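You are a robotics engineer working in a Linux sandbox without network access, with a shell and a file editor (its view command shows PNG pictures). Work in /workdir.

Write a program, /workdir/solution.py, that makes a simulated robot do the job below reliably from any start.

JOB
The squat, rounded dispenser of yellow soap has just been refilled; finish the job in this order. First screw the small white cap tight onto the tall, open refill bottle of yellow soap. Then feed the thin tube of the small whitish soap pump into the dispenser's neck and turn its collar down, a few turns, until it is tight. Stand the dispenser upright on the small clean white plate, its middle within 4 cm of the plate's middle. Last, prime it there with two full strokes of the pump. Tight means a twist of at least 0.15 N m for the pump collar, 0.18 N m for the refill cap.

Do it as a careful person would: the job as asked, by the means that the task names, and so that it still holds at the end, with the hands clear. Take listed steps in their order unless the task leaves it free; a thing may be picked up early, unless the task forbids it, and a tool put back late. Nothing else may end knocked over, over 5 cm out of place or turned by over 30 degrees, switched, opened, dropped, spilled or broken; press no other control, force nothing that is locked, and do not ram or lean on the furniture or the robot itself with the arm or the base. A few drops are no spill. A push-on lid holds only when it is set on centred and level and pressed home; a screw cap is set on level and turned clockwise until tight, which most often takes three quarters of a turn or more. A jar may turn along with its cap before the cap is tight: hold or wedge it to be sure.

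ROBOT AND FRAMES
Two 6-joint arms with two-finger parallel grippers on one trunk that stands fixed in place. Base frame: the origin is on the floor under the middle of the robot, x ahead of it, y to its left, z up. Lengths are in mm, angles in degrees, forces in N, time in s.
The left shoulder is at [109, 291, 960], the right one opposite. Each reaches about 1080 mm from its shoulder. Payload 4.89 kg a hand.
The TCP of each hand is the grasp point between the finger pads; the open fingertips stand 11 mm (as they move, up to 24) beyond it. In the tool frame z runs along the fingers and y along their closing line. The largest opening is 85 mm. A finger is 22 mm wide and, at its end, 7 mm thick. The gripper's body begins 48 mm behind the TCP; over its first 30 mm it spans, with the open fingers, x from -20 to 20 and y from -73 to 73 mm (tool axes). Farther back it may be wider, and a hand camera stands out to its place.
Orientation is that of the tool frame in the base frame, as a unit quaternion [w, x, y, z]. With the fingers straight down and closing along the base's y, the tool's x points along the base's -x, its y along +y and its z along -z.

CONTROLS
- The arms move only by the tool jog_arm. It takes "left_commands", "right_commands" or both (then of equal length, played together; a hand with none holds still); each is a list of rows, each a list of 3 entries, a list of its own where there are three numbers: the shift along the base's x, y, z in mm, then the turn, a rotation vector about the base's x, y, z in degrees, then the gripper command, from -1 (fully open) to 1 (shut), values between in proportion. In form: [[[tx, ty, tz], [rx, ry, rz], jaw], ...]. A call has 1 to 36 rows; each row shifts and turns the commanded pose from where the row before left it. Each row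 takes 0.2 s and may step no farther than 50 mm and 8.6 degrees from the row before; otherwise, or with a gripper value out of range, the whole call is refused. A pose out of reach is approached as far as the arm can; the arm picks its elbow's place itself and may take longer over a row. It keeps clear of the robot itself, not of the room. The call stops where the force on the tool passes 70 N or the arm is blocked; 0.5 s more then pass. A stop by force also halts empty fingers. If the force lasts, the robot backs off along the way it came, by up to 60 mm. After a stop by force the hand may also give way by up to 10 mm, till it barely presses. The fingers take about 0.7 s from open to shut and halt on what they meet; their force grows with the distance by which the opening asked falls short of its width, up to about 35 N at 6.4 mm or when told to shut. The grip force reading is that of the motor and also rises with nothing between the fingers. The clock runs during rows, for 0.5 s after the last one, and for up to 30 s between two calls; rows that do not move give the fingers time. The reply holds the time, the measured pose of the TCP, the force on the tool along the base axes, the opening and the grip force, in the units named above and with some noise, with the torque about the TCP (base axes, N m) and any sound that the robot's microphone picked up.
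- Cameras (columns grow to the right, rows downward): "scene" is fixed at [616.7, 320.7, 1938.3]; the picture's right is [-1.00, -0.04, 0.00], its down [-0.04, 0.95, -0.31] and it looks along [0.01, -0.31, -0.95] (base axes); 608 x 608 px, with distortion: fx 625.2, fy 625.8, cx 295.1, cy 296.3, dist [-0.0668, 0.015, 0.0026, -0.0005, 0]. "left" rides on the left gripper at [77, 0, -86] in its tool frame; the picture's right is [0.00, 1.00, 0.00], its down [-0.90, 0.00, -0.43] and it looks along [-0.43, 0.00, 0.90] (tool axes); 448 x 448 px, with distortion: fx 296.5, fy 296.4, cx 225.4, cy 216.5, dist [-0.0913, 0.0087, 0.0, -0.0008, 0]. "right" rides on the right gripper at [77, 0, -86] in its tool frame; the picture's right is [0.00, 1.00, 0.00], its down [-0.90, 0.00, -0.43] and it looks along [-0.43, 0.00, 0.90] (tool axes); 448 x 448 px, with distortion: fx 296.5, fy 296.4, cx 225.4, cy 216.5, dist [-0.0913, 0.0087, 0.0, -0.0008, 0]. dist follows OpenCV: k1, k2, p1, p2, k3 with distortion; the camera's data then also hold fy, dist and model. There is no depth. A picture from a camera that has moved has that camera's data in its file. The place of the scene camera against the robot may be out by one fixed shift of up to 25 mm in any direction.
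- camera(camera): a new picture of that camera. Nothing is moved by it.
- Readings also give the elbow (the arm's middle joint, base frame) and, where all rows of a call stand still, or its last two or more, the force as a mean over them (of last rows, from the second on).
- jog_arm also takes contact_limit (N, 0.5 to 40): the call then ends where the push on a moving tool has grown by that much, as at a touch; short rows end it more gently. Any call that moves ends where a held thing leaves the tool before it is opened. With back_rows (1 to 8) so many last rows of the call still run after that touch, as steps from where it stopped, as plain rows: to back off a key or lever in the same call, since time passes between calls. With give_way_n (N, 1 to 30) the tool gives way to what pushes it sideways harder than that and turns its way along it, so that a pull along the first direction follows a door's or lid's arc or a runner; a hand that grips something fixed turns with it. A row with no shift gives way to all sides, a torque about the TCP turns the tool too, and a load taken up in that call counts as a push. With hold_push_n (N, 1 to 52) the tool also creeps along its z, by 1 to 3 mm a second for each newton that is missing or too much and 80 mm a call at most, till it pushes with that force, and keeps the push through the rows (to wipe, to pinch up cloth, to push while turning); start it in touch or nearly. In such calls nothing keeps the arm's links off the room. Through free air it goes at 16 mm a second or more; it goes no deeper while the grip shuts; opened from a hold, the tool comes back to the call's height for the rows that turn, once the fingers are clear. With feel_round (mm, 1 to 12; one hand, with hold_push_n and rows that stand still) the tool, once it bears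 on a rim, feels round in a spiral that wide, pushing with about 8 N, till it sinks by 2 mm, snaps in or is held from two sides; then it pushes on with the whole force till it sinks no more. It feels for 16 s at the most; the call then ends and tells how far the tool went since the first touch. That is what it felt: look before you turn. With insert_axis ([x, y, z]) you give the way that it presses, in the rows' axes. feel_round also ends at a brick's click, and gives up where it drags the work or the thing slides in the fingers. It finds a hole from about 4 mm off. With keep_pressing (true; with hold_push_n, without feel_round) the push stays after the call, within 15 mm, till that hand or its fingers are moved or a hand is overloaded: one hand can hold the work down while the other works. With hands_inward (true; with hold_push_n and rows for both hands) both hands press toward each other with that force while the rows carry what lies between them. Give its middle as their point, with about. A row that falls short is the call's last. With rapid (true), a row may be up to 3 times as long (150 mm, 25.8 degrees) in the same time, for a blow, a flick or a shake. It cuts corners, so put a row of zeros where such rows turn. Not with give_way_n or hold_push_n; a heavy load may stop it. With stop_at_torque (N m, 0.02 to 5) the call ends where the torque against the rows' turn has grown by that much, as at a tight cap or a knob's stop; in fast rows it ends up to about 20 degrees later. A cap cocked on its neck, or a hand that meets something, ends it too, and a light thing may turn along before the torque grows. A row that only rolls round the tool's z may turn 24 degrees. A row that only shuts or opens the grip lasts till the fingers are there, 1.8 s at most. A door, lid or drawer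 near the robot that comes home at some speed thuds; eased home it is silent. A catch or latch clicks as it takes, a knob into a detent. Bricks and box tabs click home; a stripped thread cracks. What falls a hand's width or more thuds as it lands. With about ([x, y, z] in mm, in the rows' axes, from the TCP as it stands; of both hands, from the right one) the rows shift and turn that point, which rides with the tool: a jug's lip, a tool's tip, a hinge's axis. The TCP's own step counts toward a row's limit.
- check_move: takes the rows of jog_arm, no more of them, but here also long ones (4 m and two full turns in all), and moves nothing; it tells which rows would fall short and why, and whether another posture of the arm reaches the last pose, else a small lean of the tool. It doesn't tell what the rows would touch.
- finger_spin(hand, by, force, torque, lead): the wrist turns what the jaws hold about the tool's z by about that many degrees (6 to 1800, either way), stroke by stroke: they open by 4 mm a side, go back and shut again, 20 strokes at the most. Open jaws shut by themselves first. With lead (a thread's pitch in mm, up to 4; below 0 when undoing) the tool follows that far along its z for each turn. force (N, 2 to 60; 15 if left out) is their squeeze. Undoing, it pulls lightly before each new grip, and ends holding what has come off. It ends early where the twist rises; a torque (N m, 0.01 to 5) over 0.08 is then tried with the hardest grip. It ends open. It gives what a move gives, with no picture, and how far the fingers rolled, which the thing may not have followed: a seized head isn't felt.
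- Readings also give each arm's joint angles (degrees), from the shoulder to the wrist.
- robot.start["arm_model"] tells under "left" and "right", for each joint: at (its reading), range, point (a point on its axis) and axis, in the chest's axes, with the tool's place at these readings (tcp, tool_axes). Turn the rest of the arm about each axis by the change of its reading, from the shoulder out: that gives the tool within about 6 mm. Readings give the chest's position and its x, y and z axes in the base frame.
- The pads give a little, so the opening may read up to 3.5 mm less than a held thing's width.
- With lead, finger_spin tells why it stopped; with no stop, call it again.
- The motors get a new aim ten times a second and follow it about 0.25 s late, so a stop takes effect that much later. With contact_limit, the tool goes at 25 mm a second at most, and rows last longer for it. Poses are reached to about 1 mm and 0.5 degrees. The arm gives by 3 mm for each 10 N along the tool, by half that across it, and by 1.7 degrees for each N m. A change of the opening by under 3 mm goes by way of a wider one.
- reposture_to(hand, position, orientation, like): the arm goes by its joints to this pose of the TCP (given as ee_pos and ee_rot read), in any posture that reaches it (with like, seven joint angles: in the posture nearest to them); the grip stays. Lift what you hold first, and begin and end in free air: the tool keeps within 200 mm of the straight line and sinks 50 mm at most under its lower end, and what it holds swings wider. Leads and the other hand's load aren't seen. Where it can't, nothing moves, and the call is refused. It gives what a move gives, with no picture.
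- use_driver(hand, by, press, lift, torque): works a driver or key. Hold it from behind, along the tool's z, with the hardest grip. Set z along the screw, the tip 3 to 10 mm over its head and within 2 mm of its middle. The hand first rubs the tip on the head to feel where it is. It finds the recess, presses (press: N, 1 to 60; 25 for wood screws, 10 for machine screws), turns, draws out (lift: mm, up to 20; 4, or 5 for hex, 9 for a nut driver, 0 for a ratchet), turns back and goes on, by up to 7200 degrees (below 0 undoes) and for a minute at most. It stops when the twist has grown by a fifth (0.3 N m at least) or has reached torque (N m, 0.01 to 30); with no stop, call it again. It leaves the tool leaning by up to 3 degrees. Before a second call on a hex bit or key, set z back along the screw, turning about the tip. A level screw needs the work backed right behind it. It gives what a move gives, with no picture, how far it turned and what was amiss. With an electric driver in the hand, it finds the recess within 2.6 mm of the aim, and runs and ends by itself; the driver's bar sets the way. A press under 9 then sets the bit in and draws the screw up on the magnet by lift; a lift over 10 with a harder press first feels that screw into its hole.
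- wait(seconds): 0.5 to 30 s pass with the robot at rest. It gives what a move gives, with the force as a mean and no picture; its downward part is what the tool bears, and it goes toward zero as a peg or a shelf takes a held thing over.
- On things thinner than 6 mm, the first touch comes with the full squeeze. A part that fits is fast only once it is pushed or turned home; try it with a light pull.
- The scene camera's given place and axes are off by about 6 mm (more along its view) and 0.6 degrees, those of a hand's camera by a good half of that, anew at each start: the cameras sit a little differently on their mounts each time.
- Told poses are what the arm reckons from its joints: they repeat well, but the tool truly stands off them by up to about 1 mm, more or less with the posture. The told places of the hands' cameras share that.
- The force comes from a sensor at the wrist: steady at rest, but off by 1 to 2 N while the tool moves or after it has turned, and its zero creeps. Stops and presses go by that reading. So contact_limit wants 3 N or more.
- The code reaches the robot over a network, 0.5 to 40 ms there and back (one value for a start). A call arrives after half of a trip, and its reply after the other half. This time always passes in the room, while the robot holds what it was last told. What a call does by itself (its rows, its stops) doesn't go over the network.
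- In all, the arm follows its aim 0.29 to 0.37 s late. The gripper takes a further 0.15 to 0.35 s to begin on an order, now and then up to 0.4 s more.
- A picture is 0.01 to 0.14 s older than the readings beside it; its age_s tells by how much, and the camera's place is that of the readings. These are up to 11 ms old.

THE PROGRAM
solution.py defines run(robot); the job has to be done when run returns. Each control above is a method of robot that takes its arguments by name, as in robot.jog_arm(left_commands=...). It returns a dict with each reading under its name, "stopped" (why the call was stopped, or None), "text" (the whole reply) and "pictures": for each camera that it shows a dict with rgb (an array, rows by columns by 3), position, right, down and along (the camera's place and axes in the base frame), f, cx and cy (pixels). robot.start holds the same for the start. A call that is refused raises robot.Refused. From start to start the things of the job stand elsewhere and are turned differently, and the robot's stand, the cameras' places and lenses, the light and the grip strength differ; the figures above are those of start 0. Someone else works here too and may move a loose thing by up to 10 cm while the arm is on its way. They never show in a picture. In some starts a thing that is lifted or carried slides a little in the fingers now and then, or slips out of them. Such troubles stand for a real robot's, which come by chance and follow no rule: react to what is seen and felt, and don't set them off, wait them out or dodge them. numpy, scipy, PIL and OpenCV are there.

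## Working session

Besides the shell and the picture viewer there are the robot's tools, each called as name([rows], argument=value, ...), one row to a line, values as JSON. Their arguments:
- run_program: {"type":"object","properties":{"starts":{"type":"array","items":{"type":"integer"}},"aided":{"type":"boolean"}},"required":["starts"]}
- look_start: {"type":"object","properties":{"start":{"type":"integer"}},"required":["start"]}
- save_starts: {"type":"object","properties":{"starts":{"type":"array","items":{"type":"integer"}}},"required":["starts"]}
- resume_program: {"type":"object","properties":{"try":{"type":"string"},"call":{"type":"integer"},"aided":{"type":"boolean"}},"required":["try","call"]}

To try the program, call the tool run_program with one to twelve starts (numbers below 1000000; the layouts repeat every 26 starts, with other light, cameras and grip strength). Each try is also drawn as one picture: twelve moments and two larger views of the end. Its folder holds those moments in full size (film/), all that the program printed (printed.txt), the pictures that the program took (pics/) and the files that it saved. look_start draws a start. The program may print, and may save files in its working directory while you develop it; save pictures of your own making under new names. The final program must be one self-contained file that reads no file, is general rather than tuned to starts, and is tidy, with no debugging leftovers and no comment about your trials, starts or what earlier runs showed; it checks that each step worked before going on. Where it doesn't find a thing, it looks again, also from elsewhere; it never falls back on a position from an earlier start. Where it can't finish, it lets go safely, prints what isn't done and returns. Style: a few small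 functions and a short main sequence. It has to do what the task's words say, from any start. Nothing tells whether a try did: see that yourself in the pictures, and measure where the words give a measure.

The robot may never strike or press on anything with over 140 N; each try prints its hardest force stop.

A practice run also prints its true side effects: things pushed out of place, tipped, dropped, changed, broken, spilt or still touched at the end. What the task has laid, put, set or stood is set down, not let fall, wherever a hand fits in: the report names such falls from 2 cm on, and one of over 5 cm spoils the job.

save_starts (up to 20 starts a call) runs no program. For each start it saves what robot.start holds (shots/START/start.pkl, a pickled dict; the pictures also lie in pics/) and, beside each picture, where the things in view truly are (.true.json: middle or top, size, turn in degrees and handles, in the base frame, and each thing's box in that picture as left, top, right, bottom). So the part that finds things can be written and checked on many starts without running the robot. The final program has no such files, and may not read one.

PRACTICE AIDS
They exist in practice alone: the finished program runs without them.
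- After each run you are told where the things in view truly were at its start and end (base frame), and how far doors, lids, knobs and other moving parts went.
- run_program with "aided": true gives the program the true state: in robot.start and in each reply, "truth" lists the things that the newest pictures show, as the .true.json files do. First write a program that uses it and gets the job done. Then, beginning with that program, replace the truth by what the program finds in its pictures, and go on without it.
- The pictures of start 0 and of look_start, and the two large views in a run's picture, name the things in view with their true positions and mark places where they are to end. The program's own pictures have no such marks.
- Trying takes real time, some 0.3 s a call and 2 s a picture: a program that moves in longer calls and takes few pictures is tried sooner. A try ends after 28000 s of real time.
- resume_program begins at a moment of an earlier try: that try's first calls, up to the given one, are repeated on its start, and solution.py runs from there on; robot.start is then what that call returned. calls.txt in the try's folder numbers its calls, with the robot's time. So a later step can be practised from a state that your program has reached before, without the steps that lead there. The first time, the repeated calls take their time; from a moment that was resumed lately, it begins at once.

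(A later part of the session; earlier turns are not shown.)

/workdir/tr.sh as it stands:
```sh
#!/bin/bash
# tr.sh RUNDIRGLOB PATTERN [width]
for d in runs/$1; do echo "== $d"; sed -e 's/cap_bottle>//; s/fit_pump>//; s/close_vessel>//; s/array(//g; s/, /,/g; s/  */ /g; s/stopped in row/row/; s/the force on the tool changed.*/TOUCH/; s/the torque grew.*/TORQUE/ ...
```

View /workdir/v/a.png

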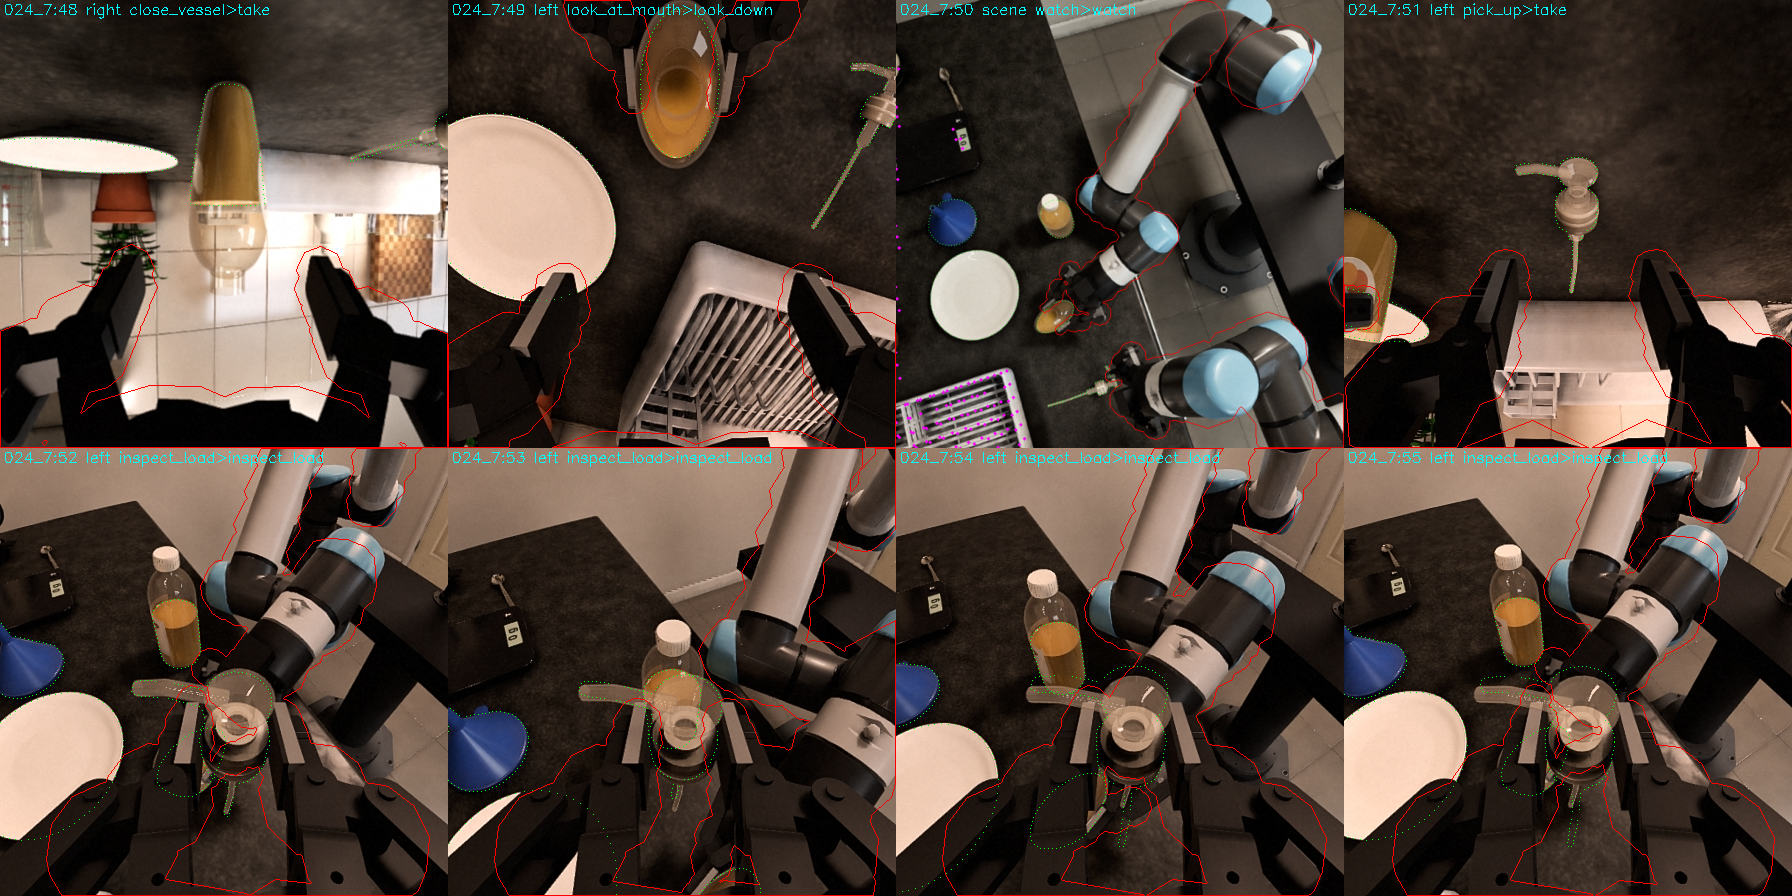

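```bash
cd /workdir && for d in 024_start7 023_start1026; do ./tr.sh $d '.' 200 | grep -v -E 'confirm|PIC' | grep -m1 -B3 'has slipped'; done; ./tr.sh 024_start7 'find cap' 120 | sed -n 4,7p; grep -l "w 0.0\|w [0-9]\.[0-9] " runs/01[1-5]*/trace.txt | while read f; do grep -E 'cap_bottle|fit_pump' $f | grep -m1 -B1 -E ' w -?[0-9]\.[0-9] ' | sed -e 's/  */ /g' | cut -c1-210 | sed "s|^|${f:5:12} |"; done; python3 dev/pv.py '024_start7' 'ready_part>search' '8:16'
```

```text
 60.2 r _run>set_on>pick_up>take>_move>move 9 [679.0,-300.8,926.4] F [-0.1,0.2,0.1] Mz 0.0 w 56.4 j7 -1.7 
 62.2 r _run>set_on>pick_up>take>close 1 [679.0,-300.9,926.4] F [0.2,0.1,0.0] Mz 0.0 w 32.8 j7 -1.4 
 64.3 r _run>set_on>pick_up>_move>move 7 [678.4,-300.9,1006.5] F [0.4,0.4,-0.2] Mz -0.01 w 0.0 j7 -1.4 cap err [ 3.1 2.1 80.1] [-72.0,0] row 7 (right hand): the held thing left the tool; the commanded
 64.3 PRINT cap_bottle: the cap has slipped
 147.6 l set_on>pick_up>take>move 9 [622.8,306.7,926.8] F [-0.2,-0.8,0.8] Mz 0.02 w 52.4 j7 -0.9 
 149.6 l set_on>pick_up>take>close 1 [622.8,306.9,926.8] F [-0.4,-0.5,0.3] Mz 0.0 w 27.6 j7 -0.9 
 151.6 l set_on>pick_up>move 7 [589.1,305.8,999.1] F [0.0,-0.8,0.1] Mz -0.01 w 0.0 j7 -0.9 pump err [-13. 2.2 72.3] [[1.0,0.07,0.0],-0.0] row 7 (left hand): the held thing left the tool; the commanded
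 151.6 PRINT fit_pump: the pump has slipped
 34.8 find cap ([ 679. ,-301.4, 900. ]),0,'q1.00') err [-1. -1.4 -0. ] {'yaw': -90.0,'tilt': 0}
 74.8 find cap ([ 674.7,-304.5, 900. ]),0,'q1.00') err [-1.3 -1.5 0. ] {'yaw': -72.0,'tilt': 0}
 74.8 find cap ([ 674.7,-304.5, 900. ]),0,'q1.00') err [-1.3 -1.5 0. ] {'yaw': -72.0,'tilt': 0}
 119.5 find cap ([ 570.2,-105. , 918. ]),0,'q1.00') err [-0.8 -2. 18. ] {'yaw': 171.0,'tilt': 180}
011_start14/  49.3 r cap_bottle>close_vessel>set_on>take>move 11 [694.6, -192.7, 988.6] F [-1.0, 5.0, -0.2] Mz 0.29 w 58.0 j7 131.5 ['right hand out of reach, approached as far as the arm can: row 3 (row 3: the arm would me
011_start14/  51.0 r cap_bottle>close_vessel>set_on>take>close 1 [694.6, -192.6, 988.7] F [-1.0, 4.8, -0.3] Mz 0.29 w 0.0 j7 131.4 
011_start3/t  38.5 l cap_bottle>close_vessel>take>move 10 [539.2, -218.8, 1032.0] F [0.1, -3.8, 0.8] Mz 0.41 w 85.1 j7 47.4 ["left hand out of reach, approached as far as the arm can: row 1 (row 1: the arm would meet the ro
011_start3/t  40.4 l cap_bottle>close_vessel>take>close 1 [539.2, -218.8, 1032.0] F [0.0, -3.8, 1.1] Mz 0.42 w 0.0 j7 47.4 
014_start1/t  162.1 l fit_pump>close_vessel>set_on>move 7 [681.0, 305.2, 995.7] F [-0.8, -0.1, 2.1] Mz -0.02 w 27.5 j7 -0.7 pump err [1.7 0.3 0.1] [[1.0, 0.01, 0.0], -0.0] 
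014_start1/t  164.1 l fit_pump>close_vessel>set_on>inspect_load>travel>move 10 [728.4, 185.4, 1125.6] F [-0.7, 0.6, 1.0] Mz 0.02 w 0.0 j7 52.2 pump err [ 32. -57.7 191.9] [[0.97, 0.22, 0.0], -0.0] stopped in row 8 (left han
```

View /workdir/v/a.png

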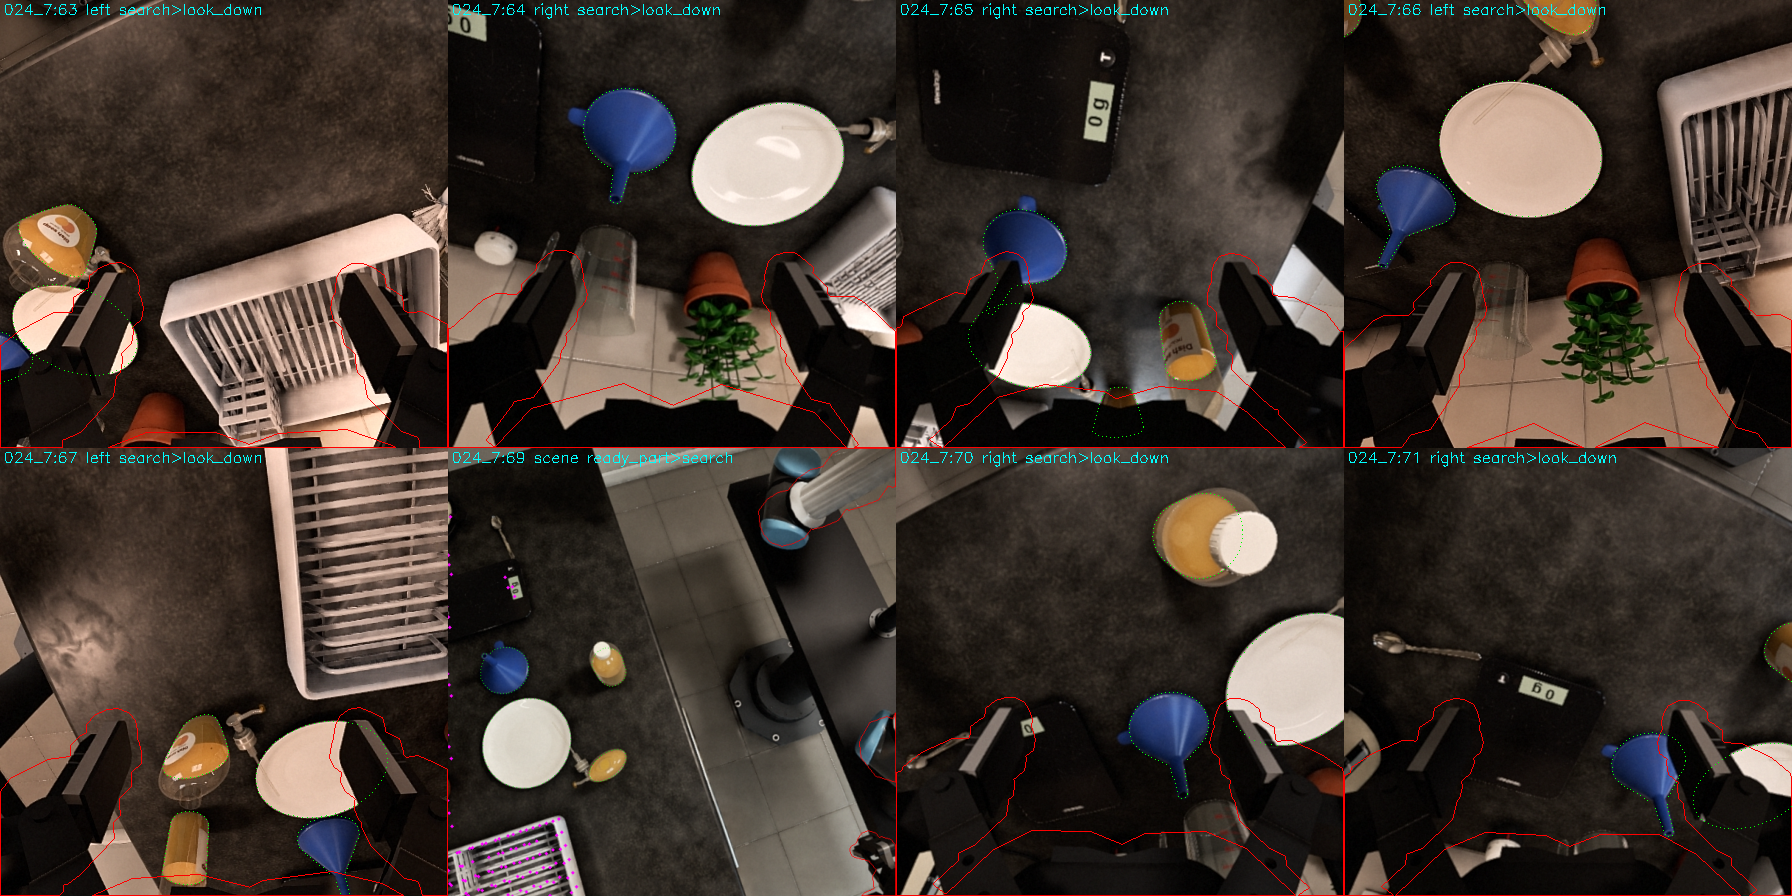

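```bash
cd /workdir && cat mk.sh && wc -l src/*.py && cat src/a_geom.py src/b_vision.py
```

```text
#!/bin/bash
cd /workdir; cat src/[a-e]_*.py > dev/vis.py
if [ "$1" = final ]; then cp dev/vis.py solution.py; else cat dev/vis.py dev/hook.py $1 > solution.py; fi
python3 -c "import solution"
  153 src/a_geom.py
  308 src/b_vision.py
  153 src/c_arm.py
  236 src/d_plan.py
  452 src/e_steps.py
 1302 total
"""Cap the refill bottle, fit the pump to the soap dispenser, stand it on the plate and prime it.

Lengths are in mm, angles in degrees. Poses are 4 x 4 matrices, in the base frame unless said
otherwise. Room is reckoned with spheres, as rows of x, y, z and radius.
"""
from contextlib import suppress
from copy import copy
from dataclasses import dataclass
from functools import cached_property, lru_cache
from itertools import combinations, product

import cv2
import numpy as np
from numpy.linalg import inv, norm
from scipy.optimize import least_squares
from scipy.spatial.distance import cdist
from scipy.spatial.transform import Rotation

COUNTER = 900.0
PITCH = 3.0  # of both threads
HANDS = ("left", "right")
X, Y, Z = np.eye(3)


class Trouble(Exception):
    """A step did not work out."""


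# ---------------------------------------------------------------- geometry

def shift(vector):
    pose = np.eye(4)
    pose[:3, 3] = vector
    return pose


def turn(vector):
    pose = np.eye(4)
    pose[:3, :3] = cv2.Rodrigues(np.radians(np.array(vector, float)))[0]
    return pose


def at(pose):
    return pose[:3, 3]


def apply(pose, points):
    return points @ pose[:3, :3].T + at(pose)


def turn_between(start, end):
    return Rotation.from_matrix(end[:3, :3] @ start[:3, :3].T).as_rotvec(degrees=True)


def turn_about(point, vector):
    return shift(point) @ turn(vector) @ shift(-point)


def bearing(vector):
    return np.degrees(np.arctan2(vector[1], vector[0]))


def wrap(angle):
    return (angle + 180) % 360 - 180


def aim(point, heading, lean=0, short=0):
    """Tool pose `short` before a point, the fingers leaning from straight down toward a heading."""
    return shift(point) @ turn(heading * Z) @ turn((180 - lean) * Y) @ shift(-short * Z)


def set_down(pose, before):
    """A pose made to rest on the counter in the way that the thing rested before."""
    return shift(at(pose - before) * (1, 1, 0)) @ turn_about(at(before), turn_between(before, pose) * Z) @ before


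def beads(start, end, radius, count):
    return np.linspace([*start, radius], [*end, radius], count)


def placed(pose, spheres):
    return np.column_stack([apply(pose, spheres[:, :3]), spheres[:, 3]])


def gap(some, others):
    return (cdist(some[:, :3], others[:, :3]) - some[:, 3:] - others[:, 3]).min()


# ---------------------------------------------------------------- the things

def rings(*sections):
    """Points of a convex part with level oval sections, each (z, radius) or (z, half x, half y)."""
    angle = np.linspace(0, 2 * np.pi, 40, endpoint=False)
    return np.vstack([np.outer(np.cos(angle), half[0] * X) + np.outer(np.sin(angle), half[-1] * Y) + z * Z
                      for z, *half in sections])


def rods(radius, *corners):
    """Convex parts of a bent rod."""
    ball = radius * rings((-1, 0), (-0.7, 0.7), (0, 1), (0.7, 0.7), (1, 0))[::4]
    return [np.vstack([ball + start, ball + end]) for start, end in zip(corners, corners[1:])]


@dataclass
class Shape:
    """A thing in its own frame: z is its axis, x its long side or nozzle."""
    colour: str
    parts: list                  # convex parts that show this colour
    spheres: np.ndarray
    widths: tuple = ()           # where it is gripped
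    top: float = 0
    rests: tuple = (np.eye(4),)  # ways to lie on the counter
    round: bool = True


TUBE_END = np.array([1.7, 3.5, -107])
SHAPES = {
    "bottle": Shape("yellow", [rings((0, 31), (6, 33.5), (90, 33.5))],
                    np.vstack([beads(20 * Z, 130 * Z, 35, 7), beads(160 * Z, 176 * Z, 20, 2)]), (65.5,), 186),
    "dispenser": Shape("yellow", [rings((1, 26.5, 15.5), (25, 34.5, 19.5), (50, 40, 23), (71, 44, 24.5))],
                       np.vstack([beads((x / 2, 0, 22), (x, 0, 90), 25, 4) for x in (-21, 21)]
                                 + [beads(80 * Z, 108 * Z, 25, 2)]), (47.5, 24), 128.5, round=False),
    "cap": Shape("white", [rings((0, 16.4), (16.5, 16.4), (17.8, 15.5))], beads(9 * Z, 9 * Z, 18, 1), (32.5,), 18,
                 (np.eye(4), shift(16.4 * Z) @ turn(90 * Y))),
    "pump": Shape("white",
                  [rings((1, 13.8), (16, 13.8), (19, 12.4), (23, 8)), rings((23, 5.9), (36, 5.9)),
                   rings((36, 5.9), (40, 11.2), (44, 11.2)), rings((-20, 5.5), (0, 5.5)),
                   *rods(3, (10, 0, 39.5), (26, 0, 38.5), (37, 0, 34.5)),
                   *rods(2, (0, 0, -20), (0, 0, -62), TUBE_END)],
                  np.vstack([beads(8 * Z, 34 * Z, 16, 3), beads(-105 * Z, -15 * Z, 7, 8),
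                             beads((20, 0, 39), (33, 0, 36), 6, 2)]), (28,), 44,
                  tuple(shift(14 * Z) @ turn(-90 * Y) @ turn(roll * Z) for roll in (-107, 107)), round=False),
    "plate": Shape("white", [rings((19, 100))],
                   np.insert(rings((5, 86), (-3, 65))[::2], 3, 16, axis=1)),
    "funnel": Shape("blue", [rings((0, 57), (8, 57), (75, 9)), rings((75, 9), (125, 5))],
                    np.array([[0, 0, 0, 62], [0, 0, 45, 32], [0, 0, 85, 16], [0, 0, 115, 14]], float)),
}


@dataclass
class Closure:
    """What is screwed onto a vessel."""
    part: str
    mouth: float  # the radius of the vessel's opening
    depth: float  # how far it sinks over the neck before the thread takes it
    hover: tuple  # from there to where its lowest tip is clear over the neck
    leans: tuple  # of the fingers that pick it up


CLOSURES = {"bottle": Closure("cap", 12.3, 11.7, (0, 0, 32), (0, 15, 28, 40)),
            "dispenser": Closure("pump", 10, 7, (-1.7, -3.5, 132), (25,))}


# ---------------------------------------------------------------- vision

class View:
    """A picture with its camera's pose; `fix` corrects the told pose, `cover` hides a part of it."""

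    def __init__(self, picture, fix=np.eye(4), cover=()):
        self.picture, self.fix, self.cover = picture, fix, cover
        told = shift(picture["position"])
        told[:3, :3] = np.column_stack([picture[axis] for axis in ("right", "down", "along")])
        self.pose = told @ fix
        self.lens = np.array([[picture["f"], 0, picture["cx"]],
                              [0, picture.get("fy", picture["f"]), picture["cy"]], Z])
        self.distortion = np.array(picture.get("dist", np.zeros(5)), float)

    def pixels(self, points):
        local = (points - at(self.pose)) @ self.pose[:3, :3]
        x, y = np.clip(local[..., :2] / np.maximum(local[..., 2:], 1), -1.3, 1.3).T
        k1, k2, p1, p2, k3 = self.distortion
        square = x * x + y * y
        gain = 1 + square * (k1 + square * (k2 + square * k3)) + 2 * (p1 * y + p2 * x)
        bent = np.array([x * gain + p2 * square, y * gain + p1 * square]).T
        return bent * self.lens.diagonal()[:2] + self.lens[:2, 2]

    def on_level(self, pixels, height):
        pixels = np.array(pixels, float).reshape(-1, 1, 2)
        flat = cv2.undistortPoints(pixels, self.lens, self.distortion) if len(pixels) else pixels
        rays = np.insert(flat[:, 0], 2, 1, axis=1) @ self.pose[:3, :3].T
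        return at(self.pose) + rays * (height - self.pose[2, 3]) / np.minimum(rays[:, 2:], -1e-3)

    @cached_property
    def layers(self):
        """How white, yellow and blue each pixel is, and whether the sight there is clear."""
        rgb = cv2.GaussianBlur(np.array(self.picture["rgb"], np.float32), (0, 0), 0.7) + 1
        grey = rgb.mean(axis=2)
        plain = (grey > np.percentile(grey, 30)) & (grey <= np.percentile(grey, 90))
        red, green, blue = np.moveaxis(rgb / np.median(rgb[plain] / grey[plain, None], axis=0), 2, 0)
        clear = np.ones_like(grey)
        for *centre, radius in self.cover:
            if (centre - at(self.pose)) @ self.pose[:3, 2] > radius:
                rim = self.pixels(rods(radius + 3, centre, centre)[0])
                cv2.fillConvexPoly(clear, cv2.convexHull(rim.astype(np.int32)), 0)
        less, more = np.minimum(red, green), np.maximum(red, green)
        tint, light = (less - blue) / (more + 40), (red + green) / 510
        return {"white": np.minimum(green, blue) / 255, "blue": np.clip((blue - red) / (blue + 40) * 2.5 - 0.4, 0, 1),
                "tint": tint, "yellow": np.clip(tint * 3, 0, 0.8) * (less - blue > 0.45 * (more - blue)),
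                "light": light, "shade": np.log(light + 0.04) / 8, "clear": clear}

    def read(self, layer, pixels):
        pixels = pixels.astype(np.float32)
        return cv2.remap(self.layers[layer], pixels[..., 0], pixels[..., 1], cv2.INTER_LINEAR)


def outline(view, shape, pose):
    """Points of a shape that lie on its outline in the picture, and the outward normals there."""
    hulls, points, normals, owners = [], [], [], []
    for owner, part in enumerate(shape.parts):
        flat = view.pixels(apply(pose, part)).astype(np.float32)
        loop = cv2.convexHull(flat, returnPoints=False)[:, 0]
        hulls.append(flat[loop])
        loop = np.append(loop, loop[0])
        sides = np.diff(flat[loop], axis=0) + 1e-6
        way = np.append(0, np.cumsum(norm(sides, axis=1)))
        stops = np.arange(0, way[-1], max(2, way[-1] / 150))
        side = np.searchsorted(way, stops, "right").clip(1, len(sides)) - 1
        points += list(np.transpose([np.interp(stops, way, column) for column in part[loop].T]))
        normals += list(sides[side, ::-1] * (1, -1) / norm(sides[side], axis=1, keepdims=True))
        owners += [owner] * len(stops)
    points, normals = np.array(points), np.array(normals)
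    outer = [all(cv2.pointPolygonTest(hull, pixel, True) < -1.5 for index, hull in enumerate(hulls) if index != owner)
             for pixel, owner in zip(view.pixels(apply(pose, points)), owners)]
    return points[outer], normals[outer]


def edges(view, shape, pose, reach):
    """For the outline points in clear sight: point, normal, best edge within reach and its strength."""
    points, normals = outline(view, shape, pose)
    if not len(points):
        return points, normals, normals, np.zeros(0)
    pixels = view.pixels(apply(pose, points))
    steps = np.arange(-reach - 1, reach + 1.1, 0.5)
    lines = pixels[:, None] + normals[:, None] * steps[:, None]
    light, colour, clear = view.read("light", lines), view.read(shape.colour, lines), view.read("clear", lines) > 0.99
    drops = sum(np.maximum(values[:, :-4] - values[:, 4:], 0) for values in (light, colour / 3))
    drops *= clear[:, :-4] & clear[:, 4:]
    steps = steps[2:-2]
    best = np.argmax(drops / (light[:, 4:] + 0.4) * (1 - 0.5 * (steps / reach) ** 2), axis=1)
    weights = drops ** 2 * (abs(steps - steps[best, None]) <= 1.5) + 1e-12
    offsets = weights @ steps / weights.sum(axis=1)
    seen = clear[:, clear.shape[1] // 2]
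    found = pixels + normals * offsets[:, None]
    seen &= seen.mean() > 0.45
    return points[seen], normals[seen], found[seen], drops[np.arange(len(best)), best][seen]


def fit(view, shape, pose, freedom, reaches=(4, 3, 3)):
    """Pull a pose onto the picture's edges. Gives it with the share of its outline that lies on one.

    Each row of `freedom` is a likely shift and turn; `reaches` tells how many pixels far each round looks.
    """
    def moved(amounts):
        change = amounts @ freedom
        return shift(change[:3]) @ turn_about(at(pose), change[3:]) @ pose

    def misses(amounts):
        return ((view.pixels(apply(moved(amounts), points)) - found) * normals).sum(axis=1)

    amounts = np.zeros(len(freedom))
    for reach in reaches:
        points, normals, found, strength = edges(view, shape, moved(amounts), reach)
        if len(points) < 12:
            return pose, 0.0
        weights = np.minimum(strength / 0.08, 1)
        amounts = least_squares(lambda trial: np.append(misses(trial) * weights, trial), amounts,
                                loss="cauchy", f_scale=reach / 4, max_nfev=12).x
    tolerance = 0.8 + 0.02 * min(cv2.minAreaRect(found.astype(np.float32))[1])
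    return moved(amounts), np.mean((abs(misses(amounts)) < tolerance) & (strength > 0.04))


def guesses(view, shape):
    """Resting poses whose outline is about that of a patch of the shape's colour, the likeliest first."""
    compass = rings((0, 1))[::2, :2].T
    points = np.vstack(shape.parts)[::3]
    ranked = []
    for level, rest in product((0.24, 0.3, 0.38, 0.48, 0.6, 0.75), shape.rests):
        patches = (view.layers[shape.colour] * view.layers["clear"] > level).astype(np.uint8)
        middle = apply(rest, (points.min(axis=0) + points.max(axis=0)) / 2)
        yaws = [0] if shape.round and abs(rest[2, 2]) > 0.9 else range(0, 360, 10)
        for patch in cv2.findContours(patches, cv2.RETR_LIST, cv2.CHAIN_APPROX_NONE)[0]:
            if len(patch) < 25:
                continue
            extent = (patch[:, 0] @ compass).max(axis=0)
            spot = view.on_level(compass @ extent / 10, COUNTER + middle[2])[0]
            size = np.ptp(points, axis=0).max() * view.lens[0, 0] / norm(spot - at(view.pose))
            if not (440 < spot[0] < 1100 and abs(spot[1]) < 700 and 0.4 < np.ptp(patch, axis=0).max() / size < 1.8):
                continue
            for yaw in yaws:
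                pose = shift(spot) @ turn(yaw * Z) @ shift(-middle) @ rest
                own = (view.pixels(apply(pose, points)) @ compass).max(axis=0)
                miss = abs(extent - own - compass @ (extent - own) @ compass / 10).mean() / size
                if miss < 0.13:
                    ranked.append((miss, shift(spot - view.on_level(compass @ own / 10, spot[2])[0]) @ pose))
    return [pose for _, pose in sorted(ranked, key=lambda entry: entry[0])]


def on_counter(shape, pose):
    """The freedom of a thing that rests on the counter."""
    upright = shape.round and abs(pose[2, 2]) > 0.9
    return np.diag([20.0, 20, 0, 0, 0, 20])[[0, 1] if upright else [0, 1, 5]]


def differ(name, pose, other, tolerance):
    """Whether two poses of a thing put any of its bulk this far apart."""
    some, others = (placed(each, SHAPES[name].spheres)[:, :3] for each in (pose, other))
    return cdist(some, others).min(axis=1).max() > tolerance


def best_fit(view, name, poses, freedom=on_counter):
    """The best of the fits that begin at the first few of these poses, and its quality."""
    shape, tried = SHAPES[name], []
    for pose in poses:
        if len(tried) < 8 and all(differ(name, pose, other, 7) for other in tried):
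            tried.append(pose)
    fits = [fit(view, shape, pose, freedom(shape, pose), reaches)
            for pose in tried for reaches in ((4, 3, 3), (12, 8, 5, 3, 3))]
    return max(fits, key=lambda entry: entry[1], default=(None, 0))


def looks_hollow(view, pose):
    """Whether a cap that lies flat is as dark in its middle as the counter around it."""
    circles = apply(pose, np.array([rings((9, 2)), rings((9, 28))]))
    middle, around = np.median(view.read("white", view.pixels(circles)), axis=1)
    return middle < 1.6 * around


def find(view, name, known):
    """The pose of a thing that rests on the counter, or None. `known` has the last poses of all things."""
    shape, last = SHAPES[name], [known[name]] if name in known else []
    pose, quality = best_fit(view, name, last)
    if quality < 0.85:
        rivals = [placed(place, SHAPES[other].spheres) for other, place in known.items()
                  if other not in (name, "plate") and fit(view, SHAPES[other], place, np.eye(6)[:2])[1] > 0.7]
        free = [guess for guess in guesses(view, shape)
                if all(gap(placed(guess, shape.spheres), rival) > -15 for rival in rivals)]
        pose, quality = best_fit(view, name, last + free)
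    if quality < (0.8 if shape.colour == "white" else 0.55):
        return None
    if last and name == "dispenser" and pose[:3, 0] @ last[0][:3, 0] < 0:
        return pose @ turn(180 * Z)
    if name == "cap" and abs(pose[2, 2]) > 0.9 and looks_hollow(view, pose) != (pose[2, 2] < 0):
        return pose @ turn_about(9 * Z, 180 * X)
    return pose


def match(view, layer, pose, inner, outer, reach):
    """The shift across a pose's axis at which its inner points read most above its outer ones, and a score up to 1."""
    steps = np.linspace(-reach, reach, 81)
    offsets = np.array(list(product(steps, steps, [0])))
    high, low = (view.read(layer, view.pixels(apply(pose, points + offsets[:, None]))) for points in (inner, outer))
    scores = np.tanh((high - low) / 0.04).mean(axis=1)
    return offsets[scores.argmax()], scores.max()


def find_mouth(view, vessel, pose):
    """A vessel's pose as told by its open mouth, a disc of deeper yellow; None if that does not show."""
    height, radius = SHAPES[vessel].top - 7, CLOSURES[vessel].mouth
    offset, score = match(view, "tint", pose, rings((height, radius - 0.7)), rings((height, radius + 0.7)), 10)
    return pose @ shift(offset) if score > 0.65 else None


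def find_held_pump(view, pose):
    """The pose of a held pump, by the white ring on its collar and the end of its tube; None if they do not show."""
    ring, ring_score = match(view, "shade", pose, rings((24, 7.5), (24, 5.2)), rings((24, 8.9), (24, 3.8)), 10)
    pose = pose @ shift(ring)
    tube, beyond = np.linspace((1.3, 2.6, -95), TUBE_END, 4), TUBE_END + np.linspace((-2, 0, -11), (2, 0, -11), 4)
    end, end_score = match(view, "shade", pose, np.vstack([tube, tube, [TUBE_END] * 4]),
                           np.vstack([tube + 4 * X, tube - 4 * X, beyond]), 16)
    tilt = np.degrees(np.cross(end, Z) / (24 - TUBE_END[2]))
    return pose @ turn_about(24 * Z, tilt) if ring_score > 0.3 and end_score > 0.9 else None


def find_held_cap(view, pose):
    """The pose of a held cap, by its outline; None if that does not show near the expected place."""
    seen, quality = best_fit(view, "cap", [pose], lambda *_: 2 * np.eye(6)[:3])
    return seen if quality > 0.75 and not differ("cap", seen, pose, 9) else None


def soap_level(view, pose):
    """How high the soap seems to stand at the near end of a dispenser that is thought to be at this pose."""
    end, heights = 44 * np.sign((at(view.pose) - at(pose)) @ pose[:3, 0]), np.arange(25, 85, 0.5)
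    pixels = view.pixels(apply(pose, np.array([[(end, y, z) for y in range(-6, 7)] for z in heights])))
    paleness = np.median(np.log((view.read("white", pixels) + 0.01) ** 2 / view.read("light", pixels)), axis=1)
    return heights[np.argmax(paleness[4:] - paleness[:-4]) + 2]


def grid(xs, ys, height=COUNTER):
    return np.insert(np.dstack(np.meshgrid(xs, ys)).astype(float), 2, height, axis=2)


def find_edge(view):
    """The x of the dark counter's front edge."""
    xs = np.arange(380, 680, 4)
    shade = view.read("shade", view.pixels(grid(xs, np.arange(-360, 440, 4))))
    return xs[np.argmax(np.median(shade[:, :-3] - shade[:, 3:], axis=0)) + 2]


def find_clutter(view, known, edge):
    """Spheres over the back of the counter, wherever it is out of sight or shows something pale and unknown."""
    points = grid(edge + np.arange(60, 600, 4), np.arange(-600, 700, 4), COUNTER + 50)
    pixels, depth = view.pixels(points), points[..., 0] - edge
    shade, unknown = view.read("shade", pixels), View(view.picture, view.fix, known).read("clear", pixels)
    pale = cv2.blur((shade > np.median(shade[60:260, :50]) + 0.09) * unknown, (7, 7)) > 0.3
    taken = (pale & (depth > 250)) | ((view.read("clear", pixels) < 1) & (depth > 330))
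    spots = points[::7, ::7][taken[::7, ::7]]
    return np.vstack([np.insert(spots + z * Z, 3, 30, axis=1) for z in (-20, 30)])


def grain_map(view, ground):
    """The counter's fine grain at a grid of points, and where nothing else is near."""
    pixels = view.pixels(ground)
    shade = 8 * view.read("shade", pixels)
    grain = cv2.GaussianBlur(shade, (0, 0), 1) - cv2.GaussianBlur(shade, (0, 0), 5)
    bare = (view.read("clear", pixels) > 0.99) & (abs(grain) < 0.3)
    return grain, cv2.erode(bare.astype(np.uint8), np.ones((37, 37)))


def grain_matches(one, two, centre):
    """The pixels at which two views show the same spots of the counter."""
    steps, slack, pairs = np.arange(-320.0, 320), 52, []
    ground = grid(centre[0] + steps, centre[1] + steps)
    (grain, bare), (other_grain, other_bare) = grain_map(one, ground), grain_map(two, ground)
    for row, column in product(range(70, 571, 25), repeat=2):
        if bare[row, column] and other_bare[row, column]:
            scores = cv2.matchTemplate(cv2.getRectSubPix(other_grain, (33 + 2 * slack,) * 2, (column, row)),
                                       cv2.getRectSubPix(grain, (33, 33), (column, row)), cv2.TM_CCOEFF_NORMED)
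            _, top, _, (u, v) = cv2.minMaxLoc(scores)
            if top > 0.65 and 0 < u < 2 * slack and 0 < v < 2 * slack:
                before, after = scores[[v, v - 1], [u - 1, u]], scores[[v, v + 1], [u + 1, u]]
                offset = np.array([u, v]) - slack + (before - after) / (before + after - 2 * top - 1e-9) / 2
                pairs.append([ground[row, column], ground[row, column] + np.append(offset, 0)])
    pairs = np.reshape(pairs, (-1, 2, 3))
    return one.pixels(pairs[:, 0]), two.pixels(pairs[:, 1])


def solve_fix(misses, likely_shift, likely_turn):
    """The correction of a camera's told pose that leaves the least misses, in pixels."""
    def fix(amounts):
        return shift(likely_shift * amounts[:3]) @ turn(likely_turn * amounts[3:])

    def all_misses(amounts):
        return np.append(misses(fix(amounts)), amounts / 2)

    rough = least_squares(all_misses, np.zeros(6), loss="soft_l1").x
    exact = fix(least_squares(all_misses, rough, loss="cauchy", f_scale=0.7).x)
    if (norm(misses(exact), axis=1) < 1).sum() < 40:
        raise Trouble("the cameras' views of the counter do not agree")
    return exact


def mount_fix(views, centre):
    """The correction of a hand camera's told pose that makes its views of the counter agree."""
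    def misses(fix):
        return np.vstack([View(two.picture, fix).pixels(View(one.picture, fix).on_level(first, COUNTER)) - second
                          for one, two, first, second in matches])

    matches = [(one, two, *grain_matches(one, two, centre)) for one, two in combinations(views, 2)]
    return solve_fix(misses, 4, 0.3)
```

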